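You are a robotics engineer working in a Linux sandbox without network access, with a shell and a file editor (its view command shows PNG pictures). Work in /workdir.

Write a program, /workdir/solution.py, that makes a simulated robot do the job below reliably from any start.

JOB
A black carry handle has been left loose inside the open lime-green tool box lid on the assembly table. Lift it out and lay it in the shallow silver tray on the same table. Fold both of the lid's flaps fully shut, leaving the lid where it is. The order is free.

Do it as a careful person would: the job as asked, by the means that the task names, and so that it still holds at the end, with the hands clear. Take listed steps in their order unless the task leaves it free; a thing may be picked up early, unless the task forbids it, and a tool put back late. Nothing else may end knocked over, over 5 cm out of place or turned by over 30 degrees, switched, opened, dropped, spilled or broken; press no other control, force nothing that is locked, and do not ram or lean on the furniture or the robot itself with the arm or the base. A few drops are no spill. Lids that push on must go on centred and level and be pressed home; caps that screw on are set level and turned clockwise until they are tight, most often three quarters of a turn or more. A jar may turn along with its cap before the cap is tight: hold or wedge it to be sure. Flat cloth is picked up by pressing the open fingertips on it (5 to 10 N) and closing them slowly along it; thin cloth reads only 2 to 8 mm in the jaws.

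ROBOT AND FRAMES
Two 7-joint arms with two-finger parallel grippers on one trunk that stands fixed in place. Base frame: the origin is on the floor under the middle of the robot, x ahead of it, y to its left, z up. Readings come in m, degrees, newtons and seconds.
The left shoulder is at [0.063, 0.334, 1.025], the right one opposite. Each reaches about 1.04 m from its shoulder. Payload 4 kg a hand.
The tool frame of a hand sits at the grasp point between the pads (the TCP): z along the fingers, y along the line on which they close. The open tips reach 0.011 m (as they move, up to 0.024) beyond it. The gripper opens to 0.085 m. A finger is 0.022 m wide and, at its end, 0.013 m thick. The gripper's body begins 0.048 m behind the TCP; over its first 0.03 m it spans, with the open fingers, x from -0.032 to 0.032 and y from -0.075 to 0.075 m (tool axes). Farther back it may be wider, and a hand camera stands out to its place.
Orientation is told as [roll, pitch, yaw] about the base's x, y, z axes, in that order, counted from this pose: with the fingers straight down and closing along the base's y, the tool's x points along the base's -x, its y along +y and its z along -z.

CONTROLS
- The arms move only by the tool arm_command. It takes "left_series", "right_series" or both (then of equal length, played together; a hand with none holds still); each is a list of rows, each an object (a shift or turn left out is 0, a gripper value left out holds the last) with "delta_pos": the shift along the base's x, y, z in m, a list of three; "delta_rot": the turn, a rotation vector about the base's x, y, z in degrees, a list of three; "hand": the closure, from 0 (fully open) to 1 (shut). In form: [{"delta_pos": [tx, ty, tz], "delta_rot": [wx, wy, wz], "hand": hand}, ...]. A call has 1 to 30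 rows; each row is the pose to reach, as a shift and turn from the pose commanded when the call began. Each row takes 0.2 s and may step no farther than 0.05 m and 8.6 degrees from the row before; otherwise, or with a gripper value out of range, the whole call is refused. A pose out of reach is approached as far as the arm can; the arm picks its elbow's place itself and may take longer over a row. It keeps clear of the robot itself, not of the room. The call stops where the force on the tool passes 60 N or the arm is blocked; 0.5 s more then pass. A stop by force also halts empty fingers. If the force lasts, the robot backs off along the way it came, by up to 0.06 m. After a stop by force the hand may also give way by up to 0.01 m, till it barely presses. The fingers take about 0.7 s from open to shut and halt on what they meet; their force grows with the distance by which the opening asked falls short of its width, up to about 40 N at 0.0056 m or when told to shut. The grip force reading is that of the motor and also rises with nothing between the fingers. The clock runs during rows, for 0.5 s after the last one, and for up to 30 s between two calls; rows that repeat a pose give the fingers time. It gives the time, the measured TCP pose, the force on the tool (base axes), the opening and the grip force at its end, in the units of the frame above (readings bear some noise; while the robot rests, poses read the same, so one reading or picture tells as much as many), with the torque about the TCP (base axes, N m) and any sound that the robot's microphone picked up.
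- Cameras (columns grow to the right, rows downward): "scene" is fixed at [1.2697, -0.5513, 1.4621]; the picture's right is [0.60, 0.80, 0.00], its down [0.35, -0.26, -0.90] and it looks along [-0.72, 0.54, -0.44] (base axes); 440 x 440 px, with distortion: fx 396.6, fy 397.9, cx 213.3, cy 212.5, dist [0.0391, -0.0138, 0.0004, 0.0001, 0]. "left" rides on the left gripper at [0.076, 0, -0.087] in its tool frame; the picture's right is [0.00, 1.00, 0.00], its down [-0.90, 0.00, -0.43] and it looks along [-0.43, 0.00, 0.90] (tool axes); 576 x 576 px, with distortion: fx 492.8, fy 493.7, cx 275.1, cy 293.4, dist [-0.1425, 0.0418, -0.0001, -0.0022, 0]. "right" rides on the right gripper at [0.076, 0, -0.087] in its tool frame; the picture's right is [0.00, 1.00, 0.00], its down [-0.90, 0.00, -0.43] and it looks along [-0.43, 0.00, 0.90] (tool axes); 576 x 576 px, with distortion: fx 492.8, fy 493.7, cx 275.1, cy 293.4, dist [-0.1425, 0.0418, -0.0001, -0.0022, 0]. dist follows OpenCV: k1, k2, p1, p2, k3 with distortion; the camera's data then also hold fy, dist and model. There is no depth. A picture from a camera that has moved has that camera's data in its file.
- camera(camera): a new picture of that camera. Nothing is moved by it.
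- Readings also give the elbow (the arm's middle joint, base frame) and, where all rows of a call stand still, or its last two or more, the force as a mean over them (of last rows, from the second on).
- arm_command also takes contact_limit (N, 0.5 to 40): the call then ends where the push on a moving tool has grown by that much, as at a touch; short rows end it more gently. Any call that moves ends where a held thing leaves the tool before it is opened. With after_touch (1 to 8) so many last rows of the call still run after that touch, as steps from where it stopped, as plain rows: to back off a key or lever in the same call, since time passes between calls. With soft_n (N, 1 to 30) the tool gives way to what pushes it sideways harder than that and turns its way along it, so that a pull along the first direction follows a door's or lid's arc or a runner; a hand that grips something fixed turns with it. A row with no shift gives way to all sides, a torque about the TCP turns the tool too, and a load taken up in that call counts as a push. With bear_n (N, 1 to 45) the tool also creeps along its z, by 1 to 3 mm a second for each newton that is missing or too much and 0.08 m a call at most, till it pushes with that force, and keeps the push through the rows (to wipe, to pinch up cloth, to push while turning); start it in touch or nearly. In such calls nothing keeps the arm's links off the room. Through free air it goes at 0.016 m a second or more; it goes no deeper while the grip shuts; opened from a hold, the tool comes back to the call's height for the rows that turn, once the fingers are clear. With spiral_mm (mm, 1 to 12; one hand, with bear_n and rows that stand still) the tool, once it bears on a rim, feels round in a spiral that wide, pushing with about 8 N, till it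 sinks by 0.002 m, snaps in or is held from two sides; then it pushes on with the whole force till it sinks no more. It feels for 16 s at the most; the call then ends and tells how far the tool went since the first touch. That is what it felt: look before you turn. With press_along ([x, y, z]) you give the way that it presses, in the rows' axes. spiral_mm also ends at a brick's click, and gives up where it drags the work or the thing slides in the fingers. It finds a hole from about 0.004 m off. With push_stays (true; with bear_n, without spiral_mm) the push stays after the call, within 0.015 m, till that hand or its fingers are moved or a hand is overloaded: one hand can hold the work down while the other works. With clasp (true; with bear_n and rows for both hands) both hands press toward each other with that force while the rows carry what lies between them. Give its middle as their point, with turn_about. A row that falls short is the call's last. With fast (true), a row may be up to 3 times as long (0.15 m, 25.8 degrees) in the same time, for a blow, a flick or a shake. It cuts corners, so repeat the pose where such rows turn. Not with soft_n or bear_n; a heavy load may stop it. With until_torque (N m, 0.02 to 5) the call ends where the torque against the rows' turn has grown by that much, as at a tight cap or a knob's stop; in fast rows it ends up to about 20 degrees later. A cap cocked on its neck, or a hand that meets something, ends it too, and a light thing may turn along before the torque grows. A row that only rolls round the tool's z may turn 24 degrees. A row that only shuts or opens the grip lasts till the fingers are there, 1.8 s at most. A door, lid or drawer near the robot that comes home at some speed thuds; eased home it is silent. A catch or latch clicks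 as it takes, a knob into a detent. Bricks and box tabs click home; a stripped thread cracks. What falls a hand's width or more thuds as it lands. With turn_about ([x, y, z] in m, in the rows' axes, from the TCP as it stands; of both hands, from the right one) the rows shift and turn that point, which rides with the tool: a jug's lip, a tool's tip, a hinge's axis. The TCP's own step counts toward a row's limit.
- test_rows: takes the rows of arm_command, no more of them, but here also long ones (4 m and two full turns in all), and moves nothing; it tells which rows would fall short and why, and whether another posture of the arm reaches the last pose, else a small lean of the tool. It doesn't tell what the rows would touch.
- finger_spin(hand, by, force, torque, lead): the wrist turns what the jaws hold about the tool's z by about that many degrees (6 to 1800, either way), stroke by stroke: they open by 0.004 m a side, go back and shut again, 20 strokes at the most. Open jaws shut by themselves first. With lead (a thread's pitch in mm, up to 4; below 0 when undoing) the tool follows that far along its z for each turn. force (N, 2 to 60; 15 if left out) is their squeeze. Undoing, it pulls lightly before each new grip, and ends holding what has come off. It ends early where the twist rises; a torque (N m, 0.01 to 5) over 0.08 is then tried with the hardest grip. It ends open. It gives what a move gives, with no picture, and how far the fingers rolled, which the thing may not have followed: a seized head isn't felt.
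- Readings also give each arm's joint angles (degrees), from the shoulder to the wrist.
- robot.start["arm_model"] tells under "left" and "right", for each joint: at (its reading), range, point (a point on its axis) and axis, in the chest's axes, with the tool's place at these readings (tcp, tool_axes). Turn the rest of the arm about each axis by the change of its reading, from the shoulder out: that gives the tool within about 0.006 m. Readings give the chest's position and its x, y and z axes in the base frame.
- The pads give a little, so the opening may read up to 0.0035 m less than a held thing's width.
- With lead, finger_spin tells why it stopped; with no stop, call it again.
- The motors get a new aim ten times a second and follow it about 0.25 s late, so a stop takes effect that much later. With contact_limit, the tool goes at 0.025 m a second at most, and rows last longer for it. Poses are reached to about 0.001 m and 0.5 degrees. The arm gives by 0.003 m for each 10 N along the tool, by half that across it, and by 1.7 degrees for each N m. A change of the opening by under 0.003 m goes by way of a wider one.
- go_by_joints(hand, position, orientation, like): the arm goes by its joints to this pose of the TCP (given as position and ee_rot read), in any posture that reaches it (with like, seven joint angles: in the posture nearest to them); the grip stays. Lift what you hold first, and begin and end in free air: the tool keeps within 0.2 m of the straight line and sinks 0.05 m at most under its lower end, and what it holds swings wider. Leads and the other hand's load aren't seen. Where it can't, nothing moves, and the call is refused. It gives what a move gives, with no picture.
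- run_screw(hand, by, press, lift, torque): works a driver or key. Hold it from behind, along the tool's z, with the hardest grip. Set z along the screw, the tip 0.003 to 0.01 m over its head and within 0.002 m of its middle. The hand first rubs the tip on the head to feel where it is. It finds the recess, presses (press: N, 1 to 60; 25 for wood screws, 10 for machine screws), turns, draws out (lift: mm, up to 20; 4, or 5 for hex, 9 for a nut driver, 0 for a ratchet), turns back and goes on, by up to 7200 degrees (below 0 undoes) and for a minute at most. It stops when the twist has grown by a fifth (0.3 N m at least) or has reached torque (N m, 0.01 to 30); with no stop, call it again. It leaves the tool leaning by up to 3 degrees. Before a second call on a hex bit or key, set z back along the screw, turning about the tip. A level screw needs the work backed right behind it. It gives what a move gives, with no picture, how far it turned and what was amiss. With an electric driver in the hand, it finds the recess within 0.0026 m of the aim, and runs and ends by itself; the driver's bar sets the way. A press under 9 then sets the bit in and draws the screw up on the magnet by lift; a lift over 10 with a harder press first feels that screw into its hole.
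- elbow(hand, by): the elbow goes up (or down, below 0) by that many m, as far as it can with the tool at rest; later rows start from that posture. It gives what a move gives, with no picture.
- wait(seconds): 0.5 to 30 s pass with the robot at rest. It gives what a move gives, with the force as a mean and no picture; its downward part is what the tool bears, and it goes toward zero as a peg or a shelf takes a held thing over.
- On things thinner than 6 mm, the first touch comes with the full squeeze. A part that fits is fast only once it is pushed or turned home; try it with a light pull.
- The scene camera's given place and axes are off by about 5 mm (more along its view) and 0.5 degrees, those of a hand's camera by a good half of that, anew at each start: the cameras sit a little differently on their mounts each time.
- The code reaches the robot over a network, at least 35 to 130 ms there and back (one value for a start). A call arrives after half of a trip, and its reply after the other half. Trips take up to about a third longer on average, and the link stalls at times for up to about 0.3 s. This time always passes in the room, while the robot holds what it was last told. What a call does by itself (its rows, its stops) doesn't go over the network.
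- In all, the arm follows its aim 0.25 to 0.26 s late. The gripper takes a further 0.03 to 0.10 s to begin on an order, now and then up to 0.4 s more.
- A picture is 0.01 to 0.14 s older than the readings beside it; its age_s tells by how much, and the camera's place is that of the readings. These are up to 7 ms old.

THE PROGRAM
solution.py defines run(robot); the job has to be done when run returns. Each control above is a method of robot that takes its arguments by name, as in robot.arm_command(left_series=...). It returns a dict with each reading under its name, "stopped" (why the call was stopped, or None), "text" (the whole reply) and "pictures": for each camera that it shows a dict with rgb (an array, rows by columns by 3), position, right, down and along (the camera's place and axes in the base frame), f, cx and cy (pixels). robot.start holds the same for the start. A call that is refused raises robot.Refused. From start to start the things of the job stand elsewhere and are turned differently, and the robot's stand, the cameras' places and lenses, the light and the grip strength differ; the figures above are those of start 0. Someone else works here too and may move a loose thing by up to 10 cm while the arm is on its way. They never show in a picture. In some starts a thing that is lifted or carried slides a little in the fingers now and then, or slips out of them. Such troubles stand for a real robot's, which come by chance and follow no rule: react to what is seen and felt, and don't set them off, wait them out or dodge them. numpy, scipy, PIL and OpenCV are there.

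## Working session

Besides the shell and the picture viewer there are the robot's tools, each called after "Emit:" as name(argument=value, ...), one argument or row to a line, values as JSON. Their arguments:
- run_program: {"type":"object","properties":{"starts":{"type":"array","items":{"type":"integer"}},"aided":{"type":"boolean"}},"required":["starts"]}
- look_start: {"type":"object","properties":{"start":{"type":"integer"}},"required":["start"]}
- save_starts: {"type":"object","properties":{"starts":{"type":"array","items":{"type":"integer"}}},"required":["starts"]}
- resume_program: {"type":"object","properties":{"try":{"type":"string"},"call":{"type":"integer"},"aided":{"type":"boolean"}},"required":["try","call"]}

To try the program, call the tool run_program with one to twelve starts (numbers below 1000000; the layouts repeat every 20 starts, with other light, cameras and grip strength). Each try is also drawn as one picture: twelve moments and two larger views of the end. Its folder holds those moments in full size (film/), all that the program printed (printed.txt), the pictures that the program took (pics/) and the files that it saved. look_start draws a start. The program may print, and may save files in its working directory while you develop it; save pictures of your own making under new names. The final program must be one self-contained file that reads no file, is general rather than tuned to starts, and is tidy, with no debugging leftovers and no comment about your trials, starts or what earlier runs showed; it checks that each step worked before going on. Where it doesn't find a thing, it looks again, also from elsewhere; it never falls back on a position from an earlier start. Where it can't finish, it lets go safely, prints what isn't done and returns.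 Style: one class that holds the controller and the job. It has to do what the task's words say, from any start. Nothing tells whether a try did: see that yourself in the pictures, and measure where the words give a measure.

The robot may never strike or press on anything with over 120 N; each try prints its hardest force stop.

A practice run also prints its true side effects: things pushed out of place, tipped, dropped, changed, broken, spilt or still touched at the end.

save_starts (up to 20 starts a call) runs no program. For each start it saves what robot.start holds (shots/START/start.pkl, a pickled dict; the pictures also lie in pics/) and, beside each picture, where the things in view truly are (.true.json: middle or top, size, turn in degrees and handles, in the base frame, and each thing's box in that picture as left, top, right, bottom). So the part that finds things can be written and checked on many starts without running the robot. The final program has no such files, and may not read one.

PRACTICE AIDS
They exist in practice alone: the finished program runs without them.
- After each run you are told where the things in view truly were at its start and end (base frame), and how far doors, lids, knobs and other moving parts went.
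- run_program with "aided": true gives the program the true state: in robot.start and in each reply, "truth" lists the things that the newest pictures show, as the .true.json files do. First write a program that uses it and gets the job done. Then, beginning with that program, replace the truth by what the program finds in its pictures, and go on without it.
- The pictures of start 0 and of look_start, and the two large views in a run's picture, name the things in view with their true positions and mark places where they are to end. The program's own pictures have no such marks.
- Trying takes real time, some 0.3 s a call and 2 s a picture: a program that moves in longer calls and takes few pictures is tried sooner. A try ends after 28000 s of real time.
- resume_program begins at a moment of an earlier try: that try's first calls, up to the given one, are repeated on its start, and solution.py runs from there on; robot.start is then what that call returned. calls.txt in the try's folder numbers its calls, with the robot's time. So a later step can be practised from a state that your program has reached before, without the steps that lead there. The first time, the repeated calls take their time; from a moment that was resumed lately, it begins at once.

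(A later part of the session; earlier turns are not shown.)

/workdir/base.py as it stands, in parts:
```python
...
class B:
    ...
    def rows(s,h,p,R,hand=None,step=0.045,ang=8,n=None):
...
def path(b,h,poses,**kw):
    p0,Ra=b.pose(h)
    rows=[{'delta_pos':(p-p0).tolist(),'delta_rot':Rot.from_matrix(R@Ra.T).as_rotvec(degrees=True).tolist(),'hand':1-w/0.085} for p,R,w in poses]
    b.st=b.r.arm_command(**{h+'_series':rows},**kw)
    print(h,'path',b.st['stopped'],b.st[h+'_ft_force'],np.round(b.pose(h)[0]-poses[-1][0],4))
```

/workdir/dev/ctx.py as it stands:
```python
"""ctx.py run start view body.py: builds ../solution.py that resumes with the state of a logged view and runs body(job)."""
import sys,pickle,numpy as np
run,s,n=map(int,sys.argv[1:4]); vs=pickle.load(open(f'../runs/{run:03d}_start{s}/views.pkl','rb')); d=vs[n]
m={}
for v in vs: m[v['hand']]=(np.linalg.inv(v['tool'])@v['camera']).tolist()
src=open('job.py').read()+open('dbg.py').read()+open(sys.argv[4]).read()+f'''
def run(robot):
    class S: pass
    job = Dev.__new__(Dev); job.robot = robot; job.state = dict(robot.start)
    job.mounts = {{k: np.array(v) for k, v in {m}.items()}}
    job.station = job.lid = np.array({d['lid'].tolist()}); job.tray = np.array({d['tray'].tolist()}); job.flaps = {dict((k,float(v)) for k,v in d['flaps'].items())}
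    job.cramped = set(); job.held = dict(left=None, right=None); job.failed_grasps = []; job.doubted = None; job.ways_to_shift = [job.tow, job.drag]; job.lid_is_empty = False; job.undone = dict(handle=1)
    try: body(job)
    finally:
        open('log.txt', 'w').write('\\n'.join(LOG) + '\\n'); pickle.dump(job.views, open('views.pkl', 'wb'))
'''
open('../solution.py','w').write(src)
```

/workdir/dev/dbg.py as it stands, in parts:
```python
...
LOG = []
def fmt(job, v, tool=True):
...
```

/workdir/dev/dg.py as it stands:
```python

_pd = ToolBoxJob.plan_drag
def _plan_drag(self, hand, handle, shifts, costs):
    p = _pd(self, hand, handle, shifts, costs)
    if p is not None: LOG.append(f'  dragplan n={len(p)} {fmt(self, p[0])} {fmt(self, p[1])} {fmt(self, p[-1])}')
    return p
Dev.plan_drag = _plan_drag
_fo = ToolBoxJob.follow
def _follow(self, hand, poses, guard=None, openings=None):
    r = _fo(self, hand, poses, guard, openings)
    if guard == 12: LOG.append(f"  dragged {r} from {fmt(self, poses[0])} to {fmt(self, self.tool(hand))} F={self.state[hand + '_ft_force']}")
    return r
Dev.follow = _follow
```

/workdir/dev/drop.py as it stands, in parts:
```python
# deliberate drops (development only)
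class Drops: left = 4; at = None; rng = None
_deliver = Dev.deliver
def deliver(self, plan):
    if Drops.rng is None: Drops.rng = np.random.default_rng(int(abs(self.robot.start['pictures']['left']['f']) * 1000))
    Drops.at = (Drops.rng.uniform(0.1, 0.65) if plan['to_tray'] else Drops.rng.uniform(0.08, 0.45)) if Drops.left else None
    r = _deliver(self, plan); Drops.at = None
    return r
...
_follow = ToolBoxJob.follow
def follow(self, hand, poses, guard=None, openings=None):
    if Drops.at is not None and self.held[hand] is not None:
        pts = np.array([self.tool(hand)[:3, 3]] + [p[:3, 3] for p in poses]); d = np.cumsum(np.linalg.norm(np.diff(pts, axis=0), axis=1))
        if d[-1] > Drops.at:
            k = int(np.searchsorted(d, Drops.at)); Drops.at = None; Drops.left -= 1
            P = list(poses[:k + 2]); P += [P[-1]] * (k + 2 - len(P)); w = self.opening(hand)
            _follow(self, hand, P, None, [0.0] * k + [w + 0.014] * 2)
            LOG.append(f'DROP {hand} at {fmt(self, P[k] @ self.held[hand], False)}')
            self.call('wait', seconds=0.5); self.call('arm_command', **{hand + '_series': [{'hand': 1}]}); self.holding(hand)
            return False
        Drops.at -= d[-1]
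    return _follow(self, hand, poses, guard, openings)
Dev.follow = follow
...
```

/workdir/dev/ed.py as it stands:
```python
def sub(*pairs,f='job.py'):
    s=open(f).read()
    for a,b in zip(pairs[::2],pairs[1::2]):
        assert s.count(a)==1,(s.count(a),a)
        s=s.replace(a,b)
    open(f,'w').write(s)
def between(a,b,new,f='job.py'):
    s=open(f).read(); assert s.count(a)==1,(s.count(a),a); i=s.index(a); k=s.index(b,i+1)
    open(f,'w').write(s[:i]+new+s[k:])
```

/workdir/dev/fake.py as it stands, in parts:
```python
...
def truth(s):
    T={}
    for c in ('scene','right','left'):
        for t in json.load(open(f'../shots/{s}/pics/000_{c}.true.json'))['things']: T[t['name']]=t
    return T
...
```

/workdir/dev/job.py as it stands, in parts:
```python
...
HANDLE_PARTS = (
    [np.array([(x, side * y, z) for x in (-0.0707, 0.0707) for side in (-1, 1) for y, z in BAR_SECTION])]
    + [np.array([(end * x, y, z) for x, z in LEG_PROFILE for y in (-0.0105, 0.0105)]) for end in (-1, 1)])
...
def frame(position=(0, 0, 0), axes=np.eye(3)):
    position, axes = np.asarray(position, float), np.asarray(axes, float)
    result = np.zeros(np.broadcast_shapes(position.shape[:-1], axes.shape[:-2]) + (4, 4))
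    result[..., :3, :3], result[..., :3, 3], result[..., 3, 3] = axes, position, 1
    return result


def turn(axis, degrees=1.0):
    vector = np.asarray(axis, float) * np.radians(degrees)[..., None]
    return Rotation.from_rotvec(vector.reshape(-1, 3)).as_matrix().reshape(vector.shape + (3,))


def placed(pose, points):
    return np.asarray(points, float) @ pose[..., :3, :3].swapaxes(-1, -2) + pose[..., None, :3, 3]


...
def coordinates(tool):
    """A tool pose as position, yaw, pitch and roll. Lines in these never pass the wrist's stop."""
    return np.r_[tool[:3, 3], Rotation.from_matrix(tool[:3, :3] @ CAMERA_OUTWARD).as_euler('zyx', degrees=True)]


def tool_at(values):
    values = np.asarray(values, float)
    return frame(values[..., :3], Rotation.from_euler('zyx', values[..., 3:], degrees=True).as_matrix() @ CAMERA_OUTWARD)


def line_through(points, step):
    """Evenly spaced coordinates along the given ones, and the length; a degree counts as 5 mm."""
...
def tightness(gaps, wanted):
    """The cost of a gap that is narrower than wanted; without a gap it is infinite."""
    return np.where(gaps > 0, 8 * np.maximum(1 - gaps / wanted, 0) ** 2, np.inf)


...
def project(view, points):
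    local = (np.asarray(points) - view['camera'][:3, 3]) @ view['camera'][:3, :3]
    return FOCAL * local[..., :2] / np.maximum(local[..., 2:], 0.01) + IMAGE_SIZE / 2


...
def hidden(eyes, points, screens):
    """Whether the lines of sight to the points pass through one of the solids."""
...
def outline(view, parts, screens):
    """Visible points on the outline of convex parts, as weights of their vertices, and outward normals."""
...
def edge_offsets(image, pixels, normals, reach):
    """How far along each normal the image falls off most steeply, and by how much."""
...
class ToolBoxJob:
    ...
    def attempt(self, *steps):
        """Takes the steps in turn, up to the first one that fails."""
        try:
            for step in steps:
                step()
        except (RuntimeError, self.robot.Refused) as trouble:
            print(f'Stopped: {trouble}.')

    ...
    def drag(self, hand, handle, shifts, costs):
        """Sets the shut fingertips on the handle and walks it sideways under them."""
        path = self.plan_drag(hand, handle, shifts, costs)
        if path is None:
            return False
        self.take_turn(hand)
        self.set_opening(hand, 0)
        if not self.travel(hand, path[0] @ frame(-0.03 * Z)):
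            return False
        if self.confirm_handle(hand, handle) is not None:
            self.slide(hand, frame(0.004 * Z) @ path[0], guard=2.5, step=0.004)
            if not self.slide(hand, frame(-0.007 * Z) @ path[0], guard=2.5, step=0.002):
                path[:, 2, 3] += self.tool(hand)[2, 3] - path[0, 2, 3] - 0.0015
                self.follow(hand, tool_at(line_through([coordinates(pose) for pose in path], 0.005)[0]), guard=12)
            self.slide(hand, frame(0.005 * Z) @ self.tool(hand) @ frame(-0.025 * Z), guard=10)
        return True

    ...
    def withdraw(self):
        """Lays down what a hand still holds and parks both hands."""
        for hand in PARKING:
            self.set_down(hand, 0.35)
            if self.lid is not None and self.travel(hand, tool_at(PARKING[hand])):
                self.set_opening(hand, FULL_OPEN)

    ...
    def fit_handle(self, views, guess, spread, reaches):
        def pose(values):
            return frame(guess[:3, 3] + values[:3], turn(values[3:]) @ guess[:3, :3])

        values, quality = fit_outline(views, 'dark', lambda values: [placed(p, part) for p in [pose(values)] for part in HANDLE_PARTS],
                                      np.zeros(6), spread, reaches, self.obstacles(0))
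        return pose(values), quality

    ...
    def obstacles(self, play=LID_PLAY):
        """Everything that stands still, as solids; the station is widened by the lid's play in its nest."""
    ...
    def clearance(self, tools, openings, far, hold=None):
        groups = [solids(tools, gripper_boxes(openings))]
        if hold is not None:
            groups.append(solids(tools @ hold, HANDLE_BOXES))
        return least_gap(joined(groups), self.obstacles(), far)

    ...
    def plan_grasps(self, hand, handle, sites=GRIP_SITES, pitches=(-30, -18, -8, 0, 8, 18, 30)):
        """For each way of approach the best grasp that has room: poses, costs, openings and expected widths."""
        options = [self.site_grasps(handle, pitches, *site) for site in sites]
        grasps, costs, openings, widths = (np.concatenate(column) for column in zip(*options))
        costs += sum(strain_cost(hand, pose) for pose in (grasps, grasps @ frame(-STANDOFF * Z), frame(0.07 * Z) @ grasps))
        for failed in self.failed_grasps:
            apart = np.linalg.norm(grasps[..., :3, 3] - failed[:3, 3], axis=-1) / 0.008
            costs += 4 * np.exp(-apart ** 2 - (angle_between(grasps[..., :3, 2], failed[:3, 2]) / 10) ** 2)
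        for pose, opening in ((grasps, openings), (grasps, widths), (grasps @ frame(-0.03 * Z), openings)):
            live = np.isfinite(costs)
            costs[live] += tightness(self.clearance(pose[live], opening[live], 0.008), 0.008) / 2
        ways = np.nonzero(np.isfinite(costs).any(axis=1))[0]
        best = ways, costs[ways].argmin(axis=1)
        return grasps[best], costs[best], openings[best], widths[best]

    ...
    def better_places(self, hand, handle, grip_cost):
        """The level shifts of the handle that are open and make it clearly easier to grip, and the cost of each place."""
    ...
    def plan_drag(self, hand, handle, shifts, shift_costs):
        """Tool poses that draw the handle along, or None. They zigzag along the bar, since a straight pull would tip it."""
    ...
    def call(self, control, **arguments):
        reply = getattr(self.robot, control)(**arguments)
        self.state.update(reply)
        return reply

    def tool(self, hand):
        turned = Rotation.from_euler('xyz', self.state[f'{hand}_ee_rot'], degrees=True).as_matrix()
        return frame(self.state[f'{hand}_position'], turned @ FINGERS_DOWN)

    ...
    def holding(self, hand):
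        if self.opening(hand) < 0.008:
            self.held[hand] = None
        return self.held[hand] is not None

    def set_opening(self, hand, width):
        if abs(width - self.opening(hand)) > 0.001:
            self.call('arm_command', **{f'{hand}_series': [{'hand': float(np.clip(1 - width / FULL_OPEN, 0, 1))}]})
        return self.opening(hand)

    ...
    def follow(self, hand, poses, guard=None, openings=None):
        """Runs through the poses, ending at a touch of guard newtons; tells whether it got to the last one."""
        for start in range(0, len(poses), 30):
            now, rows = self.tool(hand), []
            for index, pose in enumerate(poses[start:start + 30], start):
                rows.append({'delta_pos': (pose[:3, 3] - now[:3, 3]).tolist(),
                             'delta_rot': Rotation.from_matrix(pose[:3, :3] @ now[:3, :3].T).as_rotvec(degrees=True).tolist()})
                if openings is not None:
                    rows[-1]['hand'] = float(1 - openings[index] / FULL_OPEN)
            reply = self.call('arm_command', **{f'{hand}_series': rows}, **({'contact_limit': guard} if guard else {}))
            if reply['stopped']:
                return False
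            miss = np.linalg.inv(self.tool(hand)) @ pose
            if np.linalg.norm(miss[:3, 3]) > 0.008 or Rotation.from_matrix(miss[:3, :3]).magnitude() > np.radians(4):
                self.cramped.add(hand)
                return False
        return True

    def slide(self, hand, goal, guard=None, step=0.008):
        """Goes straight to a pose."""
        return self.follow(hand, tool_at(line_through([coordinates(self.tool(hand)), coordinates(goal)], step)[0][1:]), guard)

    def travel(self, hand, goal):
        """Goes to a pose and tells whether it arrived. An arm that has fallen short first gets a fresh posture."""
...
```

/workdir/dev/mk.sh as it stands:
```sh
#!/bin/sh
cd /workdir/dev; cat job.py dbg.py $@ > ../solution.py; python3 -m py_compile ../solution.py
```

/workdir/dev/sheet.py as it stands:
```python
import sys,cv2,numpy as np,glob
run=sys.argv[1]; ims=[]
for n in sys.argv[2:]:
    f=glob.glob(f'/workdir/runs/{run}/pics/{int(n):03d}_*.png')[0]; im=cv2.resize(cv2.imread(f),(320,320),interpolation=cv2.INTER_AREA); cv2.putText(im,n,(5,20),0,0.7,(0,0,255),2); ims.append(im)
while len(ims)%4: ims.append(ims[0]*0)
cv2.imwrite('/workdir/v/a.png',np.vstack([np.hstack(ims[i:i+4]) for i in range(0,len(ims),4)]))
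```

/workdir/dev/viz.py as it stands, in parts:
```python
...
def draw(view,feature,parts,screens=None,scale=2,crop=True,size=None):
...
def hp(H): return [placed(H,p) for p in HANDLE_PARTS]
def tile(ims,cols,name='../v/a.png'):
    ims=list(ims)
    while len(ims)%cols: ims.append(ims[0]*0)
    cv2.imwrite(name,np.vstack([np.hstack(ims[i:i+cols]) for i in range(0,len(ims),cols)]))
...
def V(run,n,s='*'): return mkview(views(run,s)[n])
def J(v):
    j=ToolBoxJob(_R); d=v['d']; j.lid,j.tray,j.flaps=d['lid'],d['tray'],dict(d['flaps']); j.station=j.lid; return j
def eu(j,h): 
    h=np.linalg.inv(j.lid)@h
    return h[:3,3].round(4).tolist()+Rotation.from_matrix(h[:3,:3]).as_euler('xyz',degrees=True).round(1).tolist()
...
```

```bash
cd /workdir/dev; cat > b13.py <<'EOF'
def true_handle(j):
    j.call('camera',camera='right'); t=j.truth['carry handle']
    return frame(t.get('centre'),turn(Z,t['yaw']+90.)), t.get('tilt')
def bear(j,hand,poses,n):
    for start in range(0,len(poses),30):
        now=j.tool(hand); rows=[]
        dz=now[2,3]-poses[max(start-1,0)][2,3]
        for p in poses[start:start+30]:
            rows.append({'delta_pos':(p[:3,3]+dz*Z-now[:3,3]).tolist(),'delta_rot':Rotation.from_matrix(p[:3,:3]@now[:3,:3].T).as_rotvec(degrees=True).tolist()})
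        r=j.call('arm_command',**{hand+'_series':rows},bear_n=n,press_along=[0,0,-1])
        LOG.append(f"    bear {fmt(j,j.tool(hand))} F={r[hand+'_ft_force']} {r['stopped']}")
def do(j,path,n,step):
    hand='right'; j.set_opening(hand,0); j.travel(hand,path[0]@frame(-0.03*Z))
    j.slide(hand, frame(0.004 * Z) @ path[0], guard=2.5, step=0.004)
    if not j.slide(hand, frame(-0.007 * Z) @ path[0], guard=2.5, step=0.002):
        path[:, 2, 3] += j.tool(hand)[2, 3] - path[0, 2, 3] - (0 if n else 0.0015)
        P=tool_at(line_through([coordinates(pose) for pose in path], step)[0])
        if n: bear(j,hand,[P[0]]*3+list(P),n)
        else: j.follow(hand,P,guard=12)
    j.slide(hand, frame(0.005 * Z) @ j.tool(hand) @ frame(-0.025 * Z), guard=10)
def body(j):
    j.travel('right',j.lid@tool_at((-0.07,0.07,1.07,0,0,15)))
    for n,step in VARIANTS:
        H,tilt=true_handle(j); LOG.append(f'from {fmt(j,H,False)} {tilt}')
        if tilt>5: break
        sh,c=j.better_places('right',H,np.inf); path=j.plan_drag('right',H,sh,c)
        LOG.append(f'  n={n} {len(path)} {fmt(j,path[0])} {fmt(j,path[-1])}')
        do(j,path,n,step)
        H2,tilt=true_handle(j); LOG.append(f' -> {fmt(j,H2,False)} {tilt} flap {j.truth["left flap of lid number one"]["now"]}')
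        if tilt>5: break
        y=(np.linalg.inv(j.lid)@H2)[1,3]
        if y<0.1:
            T=j.lid@tool_at(((np.linalg.inv(j.lid)@H2)[0,3],y-0.006,1.017,-90,0,15)); d=0.108-y; k=2*int(d/0.005+1)
            do(j,np.array([frame((0.02*(i%2),d*i/k,0))@T for i in range(k+1)]),4,0.005)
VARIANTS=[(4,0.005),(4,0.005),(6,0.005),(3,0.005),(0,0.005),(4,0.005)]
EOF
python3 ctx.py 59 204 16 b13.py
```

```text
(no output)
```

Emit:
resume_program(
  try="059_start204",
  call=47,
  aided=true,
)

```text
start 204: the program ran to its end; ended at 414 s after 96 calls; force stops 0; side effects: none; picture: runs/060_start204/film.png
truly, at the start (base frame, m): carry handle middle [0.69, -0.155, 0.97], turned -90.0 degrees; left flap of lid number one middle [0.753, -0.105, 1.03], turned to 91.0 degrees (shut 0.0, open 98.0); right flap of lid number one middle [0.753, -0.353, 1.03], turned to 88.0 degrees (shut 0.0, open 98.0); right closing rod middle [0.598, -0.393, 0.981], turned to -0.0 degrees (shut 0.0, open 80.0); left closing rod middle [0.598, -0.068, 0.981], turned to -0.0 degrees (shut 0.0, open 80.0); tool box lid number one middle [0.752, -0.229, 0.967], turned -90.0 degrees
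truly, at the end (base frame, m): carry handle middle [0.668, -0.124, 0.97], turned -90.0 degrees; left flap of lid number one middle [0.753, -0.102, 1.03], turned to 94.2 degrees (shut 0.0, open 98.0); right flap of lid number one middle [0.753, -0.352, 1.03], turned to 87.3 degrees (shut 0.0, open 98.0); left closing rod middle [0.598, -0.068, 0.981], turned to -0.0 degrees (shut 0.0, open 80.0); tool box lid number one middle [0.752, -0.229, 0.967], turned -90.0 degrees; right closing rod middle [0.598, -0.393, 0.981], turned to -0.0 degrees (shut 0.0, open 80.0); right press ram middle [0.728, 0.264, 0.948], slid to 0.0 (shut 0.0, open 0.05); weighing tray middle [0.593, 0.41, 0.858], turned -158.0 degrees
truly, parts that move: left flap of lid number one turns from 0 (shut) to 98 (open) degrees: 91 at the start, 91 to 94.2 on the way, 94.2 at the end; right flap of lid number one turns from 0 (shut) to 98 (open) degrees: 88 at the start, 87.3 to 88 on the way, 87.3 at the end; right closing rod turns from 0 (shut) to 80 (open) degrees: -0 at the start, -0 to -0 on the way, -0 at the end; left closing rod turns from 0 (shut) to 80 (open) degrees: -0 at the start, -0 to -0 on the way, -0 at the end; right press ram slides from 0 (shut) to 50 (open) mm: 0 at the start, 0 to 0 on the way, 0 at the end
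```

```bash
cd /workdir; ./lg 060 204 | grep -v "better_p\|stop=F" | cut -c1-130
```

```text
from P[-0.079,0.1054,0.97,0.0,0.0,1.9] 0
  n=4 17 T[-0.079,0.097,1.017,92,0,15] T[-0.077,0.059,1.017,92,0,15]
    bear T[-0.07,0.083,1.014,92,1,15] F=[-2.0,-0.2,4.7] None
    bear T[-0.072,0.064,1.014,92,0,15] F=[0.0,-0.3,4.4] None
    bear T[-0.078,0.06,1.015,92,1,15] F=[0.2,-0.3,4.5] None
 -> P[-0.079,0.0814,0.97,0.0,0.0,-1.1] 0 flap 93.0
    bear T[-0.073,0.09,1.017,-90,0,15] F=[-1.3,-1.1,5.9] None
    bear T[-0.077,0.101,1.017,-90,0,15] F=[1.0,0.6,4.6] None
from P[-0.08,0.1064,0.97,0.0,0.0,-0.1] 0
  n=4 17 T[-0.08,0.098,1.017,-90,0,15] T[-0.08,0.06,1.017,-90,0,15]
    bear T[-0.072,0.084,1.015,-90,0,15] F=[-2.2,-0.4,4.2] None
    bear T[-0.075,0.065,1.015,-90,0,15] F=[1.4,0.2,4.4] None
    bear T[-0.08,0.06,1.015,-90,0,15] F=[1.7,0.0,4.2] None
 -> P[-0.0811,0.0794,0.97,0.0,0.0,-0.1] 0 flap 93.2
    bear T[-0.074,0.089,1.017,-90,0,15] F=[-1.0,-0.1,5.7] None
    bear T[-0.08,0.101,1.017,-90,0,15] F=[1.5,0.3,3.2] None
from P[-0.084,0.1084,0.97,0.0,0.0,-0.1] 0
  n=6 17 T[-0.084,0.1,1.017,90,0,15] T[-0.084,0.062,1.017,90,0,15]
    bear T[-0.076,0.085,1.015,90,0,15] F=[-2.0,-0.3,6.5] None
    bear T[-0.078,0.068,1.015,90,0,15] F=[2.2,0.4,5.6] None
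    bear T[-0.084,0.063,1.015,90,0,15] F=[1.6,-0.3,6.8] None
 -> P[-0.0841,0.0804,0.97,0.0,0.0,-1.1] 0 flap 93.4
    bear T[-0.078,0.088,1.017,-90,0,15] F=[-1.4,-0.8,5.1] None
    bear T[-0.082,0.102,1.017,-90,0,15] F=[2.1,0.1,4.0] None
from P[-0.085,0.1084,0.97,0.0,0.0,-0.1] 0
  n=3 17 T[-0.085,0.1,1.017,-90,0,15] T[-0.085,0.062,1.017,-90,0,15]
    bear T[-0.079,0.085,1.015,-90,0,15] F=[-0.9,0.4,3.7] None
    bear T[-0.079,0.067,1.014,-90,0,15] F=[1.1,-0.4,3.0] None
    bear T[-0.085,0.062,1.014,-90,0,15] F=[1.9,-0.3,2.4] None
 -> P[-0.084,0.0864,0.97,0.0,0.0,-0.1] 0 flap 93.7
    bear T[-0.078,0.095,1.017,-90,0,15] F=[-2.0,-0.1,3.9] None
    bear T[-0.082,0.101,1.017,-90,0,15] F=[1.8,-0.2,5.0] None
from P[-0.085,0.1074,0.97,0.0,0.0,0.9] 0
  n=0 17 T[-0.085,0.099,1.017,91,0,15] T[-0.084,0.061,1.017,91,0,15]
 -> P[-0.085,0.1084,0.97,0.0,0.0,-0.1] 0 flap 93.9
from P[-0.085,0.1084,0.97,0.0,0.0,-0.1] 0
  n=4 17 T[-0.085,0.1,1.017,-90,0,15] T[-0.085,0.062,1.017,-90,0,15]
    bear T[-0.078,0.085,1.017,-90,0,15] F=[-1.8,0.1,3.3] None
    bear T[-0.079,0.068,1.015,-90,0,15] F=[2.8,-0.2,3.8] None
    bear T[-0.086,0.062,1.015,-90,0,15] F=[1.1,-0.4,3.2] None
 -> P[-0.085,0.0814,0.97,0.0,0.0,-0.1] 0 flap 94.0
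    bear T[-0.078,0.091,1.017,-90,0,15] F=[-1.8,0.3,4.3] None
    bear T[-0.083,0.101,1.017,-90,-1,15] F=[1.7,0.1,5.1] None
```

```bash
cd /workdir/dev; cat viz.py | head -40; cat > t54.py <<'EOF'
from viz import *
v=V(59,13,204); j=J(v); L=v['lid']
H=L@frame((-0.0788,0.1071,0.9704),turn(Z,1.0))
for reaches in ((24,16,12,8,8),(12,8,8),(8,)):
    s,q=j.fit_handle([v],H,(0.003,0.003,0.0003,0.2,0.2,1.5),reaches); print((np.linalg.inv(L)@s)[:3,3].round(4),q)
parts=[placed(H,p) for p in HANDLE_PARTS]
w,n=outline(v,parts,j.obstacles(0)); px=project(v,w@np.vstack(parts)); print(len(px))
m,st=edge_offsets(v['dark'],px,n,8); print(np.round(m[::8],1),np.round(st[::8],2))
im=cv2.cvtColor(np.uint8(np.clip((v['dark']+6)*80,0,255)),cv2.COLOR_GRAY2BGR)
for p in px: cv2.circle(im,tuple(int(x) for x in p),1,(0,0,255),-1)
cv2.imwrite('../v/a.png',im)
EOF
python3 t54.py
```

```text
from job import *
def draw(view,feature,parts,screens=None,scale=2,crop=True,size=None):
    im=np.uint8(np.clip(view['rgb'][...,::-1],0,255)).copy(); im=np.uint8(im*(0.6+0.4*view['free'][...,None]))
    im=cv2.resize(im,None,fx=scale,fy=scale,interpolation=cv2.INTER_CUBIC)
    w,n=outline(view,parts,screens); px=project(view,w@np.vstack(parts))
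    if len(px):
      m,pk=edge_offsets(view[feature],px,n,3)
      for p,a,b in zip(px,m,pk):
        cv2.circle(im,tuple(np.int32(((p+.5)*scale-.5)*16)),18,(255,0,255) if b>.15 and abs(a)<1.5 else (0,0,255) if b>.15 else (255,100,0),-1,cv2.LINE_AA,4)
    if crop:
        q=project(view,np.vstack(parts)).clip(0,639)*scale; c=(q.min(0)+q.max(0))/2; h=int(max(q.max(0)-q.min(0))/2+20)
        im=cv2.getRectSubPix(im,(2*h,2*h),tuple(map(float,c)))
    return cv2.resize(im,(size,size),interpolation=cv2.INTER_AREA) if size else im
def hp(H): return [placed(H,p) for p in HANDLE_PARTS]
def tile(ims,cols,name='../v/a.png'):
    ims=list(ims)
    while len(ims)%cols: ims.append(ims[0]*0)
    cv2.imwrite(name,np.vstack([np.hstack(ims[i:i+cols]) for i in range(0,len(ims),cols)]))
import pickle,glob
class _R: start=pickle.load(open('../shots/0/start.pkl','rb'))
_c={}
def views(run,s='*'):
    f=glob.glob(f'../runs/{run:03d}_start{s}/views.pkl')[0]
    if f not in _c: _c[f]=pickle.load(open(f,'rb'))
    return _c[f]
def mkview(d):
    if d['shot']['rgb'].ndim<3: d['shot']['rgb']=cv2.imdecode(d['shot']['rgb'],1)
    v=ToolBoxJob.undistorted(d['shot'],d['camera']); sh=d['shot']
    lens=np.array([[sh['f'],0,sh['cx']],[0,sh['fy'],sh['cy']],[0,0,1]]); ideal=np.array([[FOCAL,0,320],[0,FOCAL,320],[0,0,1.]])
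    u,w=cv2.initUndistortRectifyMap(lens,np.array(sh['dist'],float),None,ideal,(640,640),cv2.CV_32FC1)
    v['rgb']=cv2.remap(sh['rgb'],u,w,cv2.INTER_LINEAR).astype(np.float32)
    v['free']=np.unpackbits(d['free']).reshape(640,640).astype(np.float32); v['truth']=d['truth']; v['d']=d
    return v
def V(run,n,s='*'): return mkview(views(run,s)[n])
def J(v):
    j=ToolBoxJob(_R); d=v['d']; j.lid,j.tray,j.flaps=d['lid'],d['tray'],dict(d['flaps']); j.station=j.lid; return j
def eu(j,h): 
    h=np.linalg.inv(j.lid)@h
    return h[:3,3].round(4).tolist()+Rotation.from_matrix(h[:3,:3]).as_euler('xyz',degrees=True).round(1).tolist()
def wire(im,v,sol,col=(0,255,255)):Traceback (most recent call last):
  File "/workdir/dev/t54.py", line 2, in <module>
    v=V(59,13,204); j=J(v); L=v['lid']
                              ~^^^^^^^
KeyError: 'lid'
```

View /workdir/v/a.png

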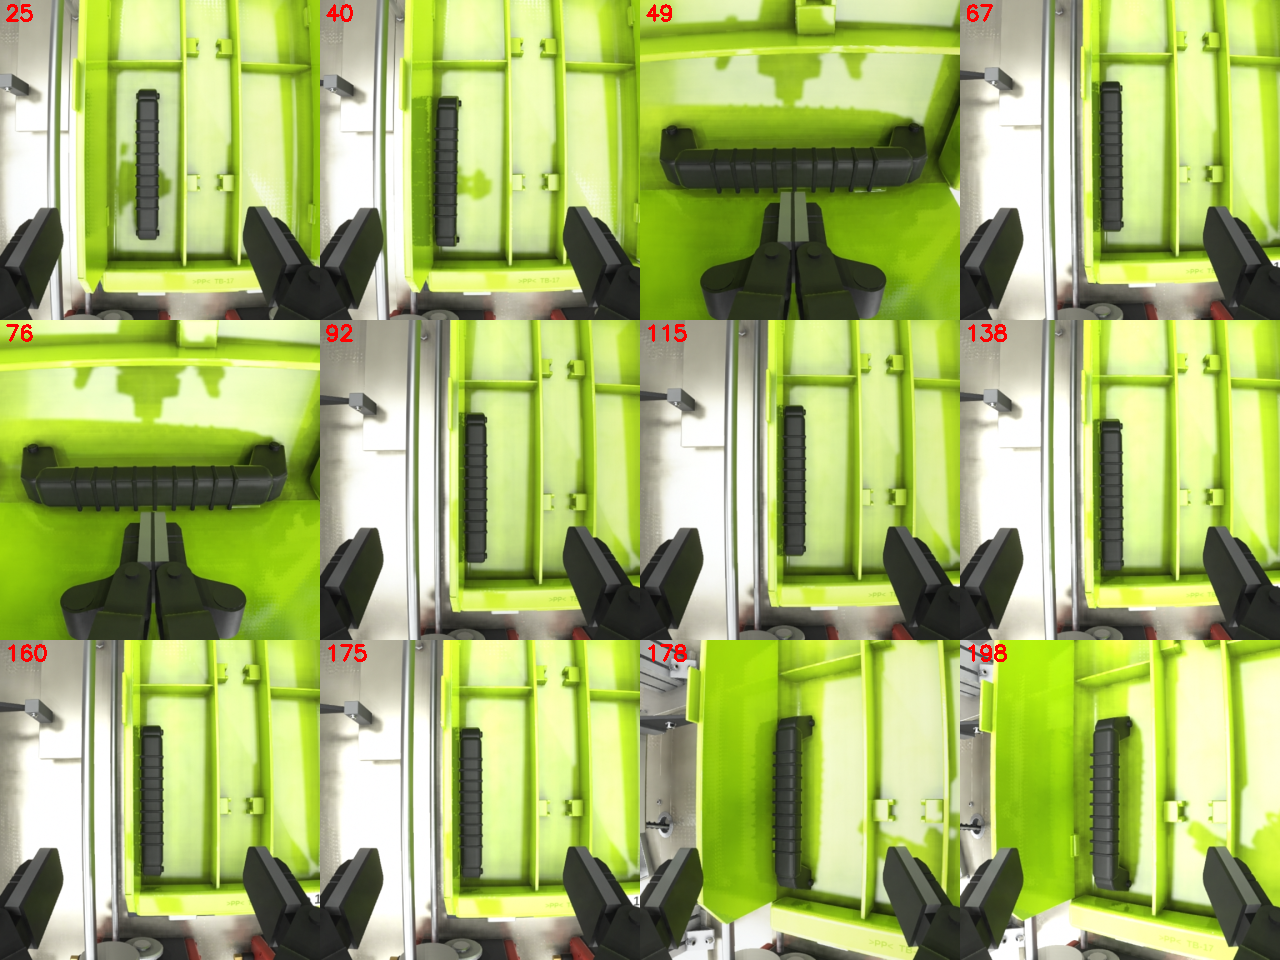

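```bash
cd /workdir/dev; cat > t54.py <<'EOF'
from viz import *
v=V(59,12,204); j=J(v); L=j.lid
H=L@frame((-0.0788,0.1071,0.9704),turn(Z,1.0))
for reaches in ((24,16,12,8,8),(12,8,8),(8,)):
    s,q=j.fit_handle([v],H,(0.003,0.003,0.0003,0.2,0.2,1.5),reaches); print(eu(j,s),q)
tile([draw(v,'dark',hp(H),j.obstacles(0),1,False)],1)
EOF
python3 t54.py
```

```text
[-0.0788, 0.1051, 0.9704, 0.0, 0.0, 1.0] 0.05906891123342629
[-0.0788, 0.105, 0.9704, 0.0, 0.0, 1.0] 0.060991620799149854
[-0.0788, 0.1049, 0.9704, 0.0, -0.0, 1.0] 0.01977207192255931
```

View /workdir/v/a.png

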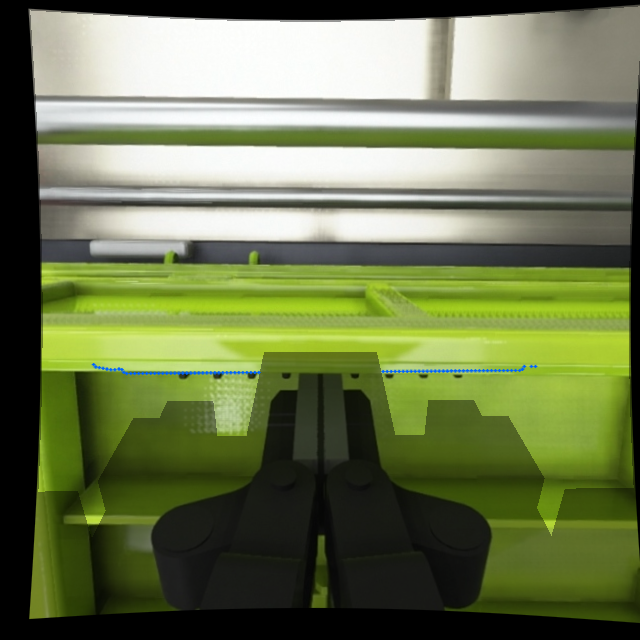

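```bash
cd /workdir/dev; cat > e55.py <<'EOF'
from ed import *
sub('''                path[:, 2, 3] += self.tool(hand)[2, 3] - path[0, 2, 3] - 0.0015
                self.follow(hand, tool_at(line_through([coordinates(pose) for pose in path], 0.005)[0]), guard=12)
''','''                path[:, 2, 3] += self.tool(hand)[2, 3] - path[0, 2, 3]
                strokes = tool_at(line_through([coordinates(pose) for pose in path], 0.005)[0])
                self.follow(hand, [path[0]] * 3 + list(strokes), guard=12, bear_n=5, press_along=[0, 0, -1])
''',
'''    def follow(self, hand, poses, guard=None, openings=None):
        """Runs through the poses, ending at a touch of guard newtons; tells whether it got to the last one."""
''','''    def follow(self, hand, poses, guard=None, openings=None, **options):
        """Runs through the poses, ending at a touch of guard newtons; tells whether it got to the last one."""
        if guard:
            options['contact_limit'] = guard
''',
'''            reply = self.call('arm_command', **{f'{hand}_series': rows}, **({'contact_limit': guard} if guard else {}))
            if reply['stopped']:
''','''            if self.call('arm_command', **{f'{hand}_series': rows}, **options)['stopped']:
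''',
'''        live = np.isfinite(costs)
        costs[live] += tightness(self.clearance(tools[live], 0.0, 0.005), 0.005)
''','''        costs += 2 * hidden((tools @ frame(-0.03 * Z) @ self.mounts[hand])[:, :3, 3], contacts, self.obstacles(0))
        live = np.isfinite(costs)
        costs[live] += tightness(self.clearance(tools[live], 0.0, 0.005), 0.005)
''')
sub('''def _follow(self, hand, poses, guard=None, openings=None):
    r = _fo(self, hand, poses, guard, openings)''','''def _follow(self, hand, poses, guard=None, openings=None, **o):
    r = _fo(self, hand, poses, guard, openings, **o)''',f='dg.py')
sub('def follow(self, hand, poses, guard=None, openings=None):','def follow(self, hand, poses, guard=None, openings=None, **o):','return _follow(self, hand, poses, guard, openings)','return _follow(self, hand, poses, guard, openings, **o)',f='drop.py')
EOF
python3 e55.py; cat dg.py | sed 's/_follow/_follow2/g' >> dbg.py; cat > b14.py <<'EOF'
def body(j):
    j.undone={'handle':1,1:1,-1:1}; j.attempt(j.move_handle); j.withdraw()
EOF
python3 ctx.py 59 204 16 b14.py
```

```text
(no output)
```

Emit:
resume_program(
  try="059_start204",
  call=47,
  aided=true,
)

```text
start 204: the program ran to its end; ended at 298 s after 70 calls; force stops 0; side effects: none; picture: runs/061_start204/film.png
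truly, at the start (base frame, m): carry handle middle [0.69, -0.155, 0.97], turned -90.0 degrees; left flap of lid number one middle [0.753, -0.105, 1.03], turned to 91.0 degrees (shut 0.0, open 98.0); right flap of lid number one middle [0.753, -0.353, 1.03], turned to 88.0 degrees (shut 0.0, open 98.0); right closing rod middle [0.598, -0.393, 0.981], turned to -0.0 degrees (shut 0.0, open 80.0); left closing rod middle [0.598, -0.068, 0.981], turned to -0.0 degrees (shut 0.0, open 80.0); tool box lid number one middle [0.752, -0.229, 0.967], turned -90.0 degrees
truly, at the end (base frame, m): carry handle middle [0.593, 0.41, 0.875], turned -68.0 degrees; weighing tray top [0.593, 0.41, 0.854], turned -158.0 degrees; left flap of lid number one middle [0.753, -0.105, 1.03], turned to 91.1 degrees (shut 0.0, open 98.0); right flap of lid number one middle [0.753, -0.353, 1.03], turned to 87.9 degrees (shut 0.0, open 98.0); right closing rod middle [0.598, -0.393, 0.981], turned to -0.0 degrees (shut 0.0, open 80.0); left closing rod middle [0.598, -0.068, 0.981], turned to -0.0 degrees (shut 0.0, open 80.0); tool box lid number one middle [0.752, -0.229, 0.967], turned -90.0 degrees; weighing tray middle [0.593, 0.41, 0.858], turned -158.0 degrees
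truly, parts that move: left flap of lid number one turns from 0 (shut) to 98 (open) degrees: 91 at the start, 91 to 91.1 on the way, 91.1 at the end; right flap of lid number one turns from 0 (shut) to 98 (open) degrees: 88 at the start, 87.9 to 88 on the way, 87.9 at the end; right closing rod turns from 0 (shut) to 80 (open) degrees: -0 at the start, -0 to -0 on the way, -0 at the end; left closing rod turns from 0 (shut) to 80 (open) degrees: -0 at the start, -0 to -0 on the way, -0 at the end; right press ram slides from 0 (shut) to 50 (open) mm: 0 at the start, 0 to 0 on the way, 0 at the end; left press ram slides from 0 (shut) to 50 (open) mm: 0 at the start, 0 to 0 on the way, 0 at the end
```

```bash
cd /workdir; ./lg 061 204 | grep -v "find_tray\|better_p\|tow ->\|shift_clear" | cut -c1-170 | head -14; python3 dev/sheet.py 058_start207 24 44 49 60 74 79 98 103 121 125 141 146
```

```text
#4 v2 find_handle -> P[-0.0785,0.1062,0.9701,0.0,0,1.6] q=0.77 TRUE [-0.079,0.1054,0.97] yaw -88.0 tilt 0
#4 v2 plan_transfer 
  dragplan n=17 T[-0.078,0.098,1.017,92,0,15] T[-0.058,0.096,1.017,92,0,15] T[-0.077,0.06,1.017,92,0,15]
   #10 t=143.0 right stop=F T[-0.079,0.098,1.017,92,1,15] F=[0.1,-1.0,0.9]
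  dragged True from T[-0.078,0.098,1.017,92,0,15] to T[-0.077,0.061,1.015,92,0,15] F=[0.6,0.4,5.7]
#14 v3 drag -> True 
#19 v5 find_lid [ 0.7526 -0.2297] 0.13 (90.937,88.150) TRUE [ 0.752 -0.23 ] 91.1 87.9
#23 v7 find_handle -> P[-0.0775,0.0808,0.97,0.1,0,-0.3] q=0.85 TRUE [-0.0781,0.0804,0.97] yaw -90.0 tilt 0
#23 v7 plan_transfer -> {hand=right grasp=T[-0.078,0.074,0.995,0,0,24] o=0.038 w=0.029 grip_cost=9.005 place=T[-0.16,0.306,0.897,0,0,19] to_tray=False cost=24.396} 
   #34 t=207.3 right stop=F T[-0.161,0.306,0.899,0,0,19] F=[-1.2,0.4,0.3]
#36 v9 deliver -> [0.592,0.069,0.87] 
#43 v12 find_handle -> P[-0.1608,0.3083,0.871,0,0.0,0.3] q=0.78 TRUE [-0.1598,0.3085,0.871] yaw -90.0 tilt 0
#43 v12 plan_transfer -> {hand=left grasp=T[-0.161,0.308,0.884,0,0,0] o=0.050 w=0.026 grip_cost=0.125 place=T[-0.16,0.64,0.888,22,0,0] to_tray=True cost=0.139} 
   #58 t=273.3 left stop=F T[-0.161,0.64,0.888,22,0,0] F=[0.6,-0.8,0.3]
```

View /workdir/v/a.png

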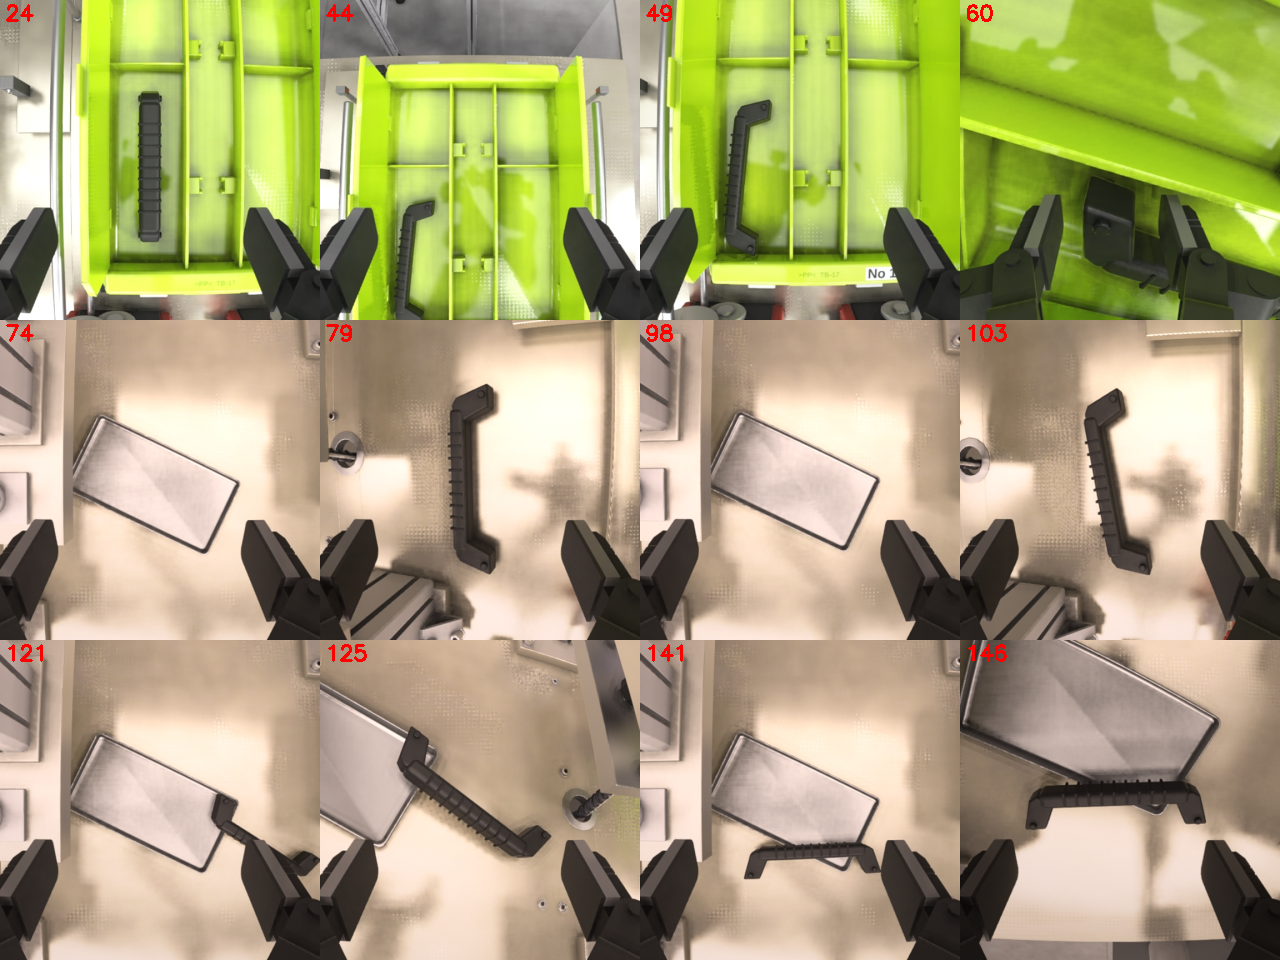

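```bash
cd /workdir/dev; cat > e56.py <<'EOF'
from ed import *
sub('''        costs += 2 * hidden((tools @ frame(-0.03 * Z) @ self.mounts[hand])[:, :3, 3], contacts, self.obstacles(0))
''','''        eyes = (tools @ frame(-0.03 * Z) @ self.mounts[hand])[:, :3, 3]
        costs += 2 * hidden(eyes, placed(handle, spots[sites]), self.obstacles(0))
''')
sub("class Drops: left = 4;","class Drops: left = 6;","Drops.rng.uniform(0.1, 0.65) if plan['to_tray'] else Drops.rng.uniform(0.08, 0.45)","Drops.rng.uniform(0.08, 0.55) if plan['to_tray'] else Drops.rng.uniform(0.05, 0.42)",
"    if Drops.at is not None and self.held[hand] is not None:","    if Drops.at is not None and self.holding(hand):",
"            _follow(self, hand, P, None, [0.0] * k + [w + 0.014] * 2)\n","            if not _follow(self, hand, P, None, [0.0] * k + [w + 0.014] * 2): LOG.append('(cut short)')\n",f='drop.py')
EOF
python3 e56.py; ./mk.sh drop.py; cat > ../an <<'EOF'
#!/usr/bin/env python3
"""an RUN: one line per start with drops, landings and anomalies"""
import sys,glob,re
for f in sorted(glob.glob(f'/workdir/runs/{sys.argv[1]}_start*/log.txt')):
    out=[]
    for l in open(f):
        n=re.match(r'\s*#(\d+)',l); n=n.group(1) if n else ''
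        if l.startswith('DROP'): out.append('D'+l[5])
        elif 'held thing left' in l: out.append('SLIP')
        elif 'find_handle' in l:
            p=eval(re.search(r'P(\[[^\]]*\])',l).group(1)); t=re.search(r'TRUE (\[[^\]]*\])',l); e=0
            if t: t=eval(t.group(1)); e=max(abs(a-b) for a,b in zip(p,t))
            out.append('(%.2f,%.2f,%.2f%s)'%(*p[:3],' ERR%.3f'%e if e>0.004 else ''))
        elif 'pick -> False' in l: out.append('nopick#'+n)
        elif 'drag -> True' in l: out.append('drag#'+n)
        elif 'tow -> True' in l: out.append('tow#'+n)
        elif 'confirm_handle -> None' in l: out.append('doubt')
        elif 'take_posture' in l: out.append('posture#'+n)
        elif 'look_at' in l: out.append('nolook#'+n)
        elif 'flap_is_shut' in l and 'False' in l: out.append('NOTSHUT#'+n)
        elif 'stop=' in l and 'stop=the force' not in l and 'stop=None' not in l: out.append(l.strip()[:70])
        elif l.startswith('RESULT'): out.append(l.split()[1])
        elif l.startswith('end'): out.append(l.split()[1]+' '+l.split('undone=')[1].split(' cpu')[0]*('RESULT' not in open(f).read()))
    print(f.split('_start')[1][:-8],' '.join(out[1:]), open(f[:-7]+'printed.txt').read().strip().replace('Done.',''))
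EOF
chmod +x ../an
```

```text
(no output)
```

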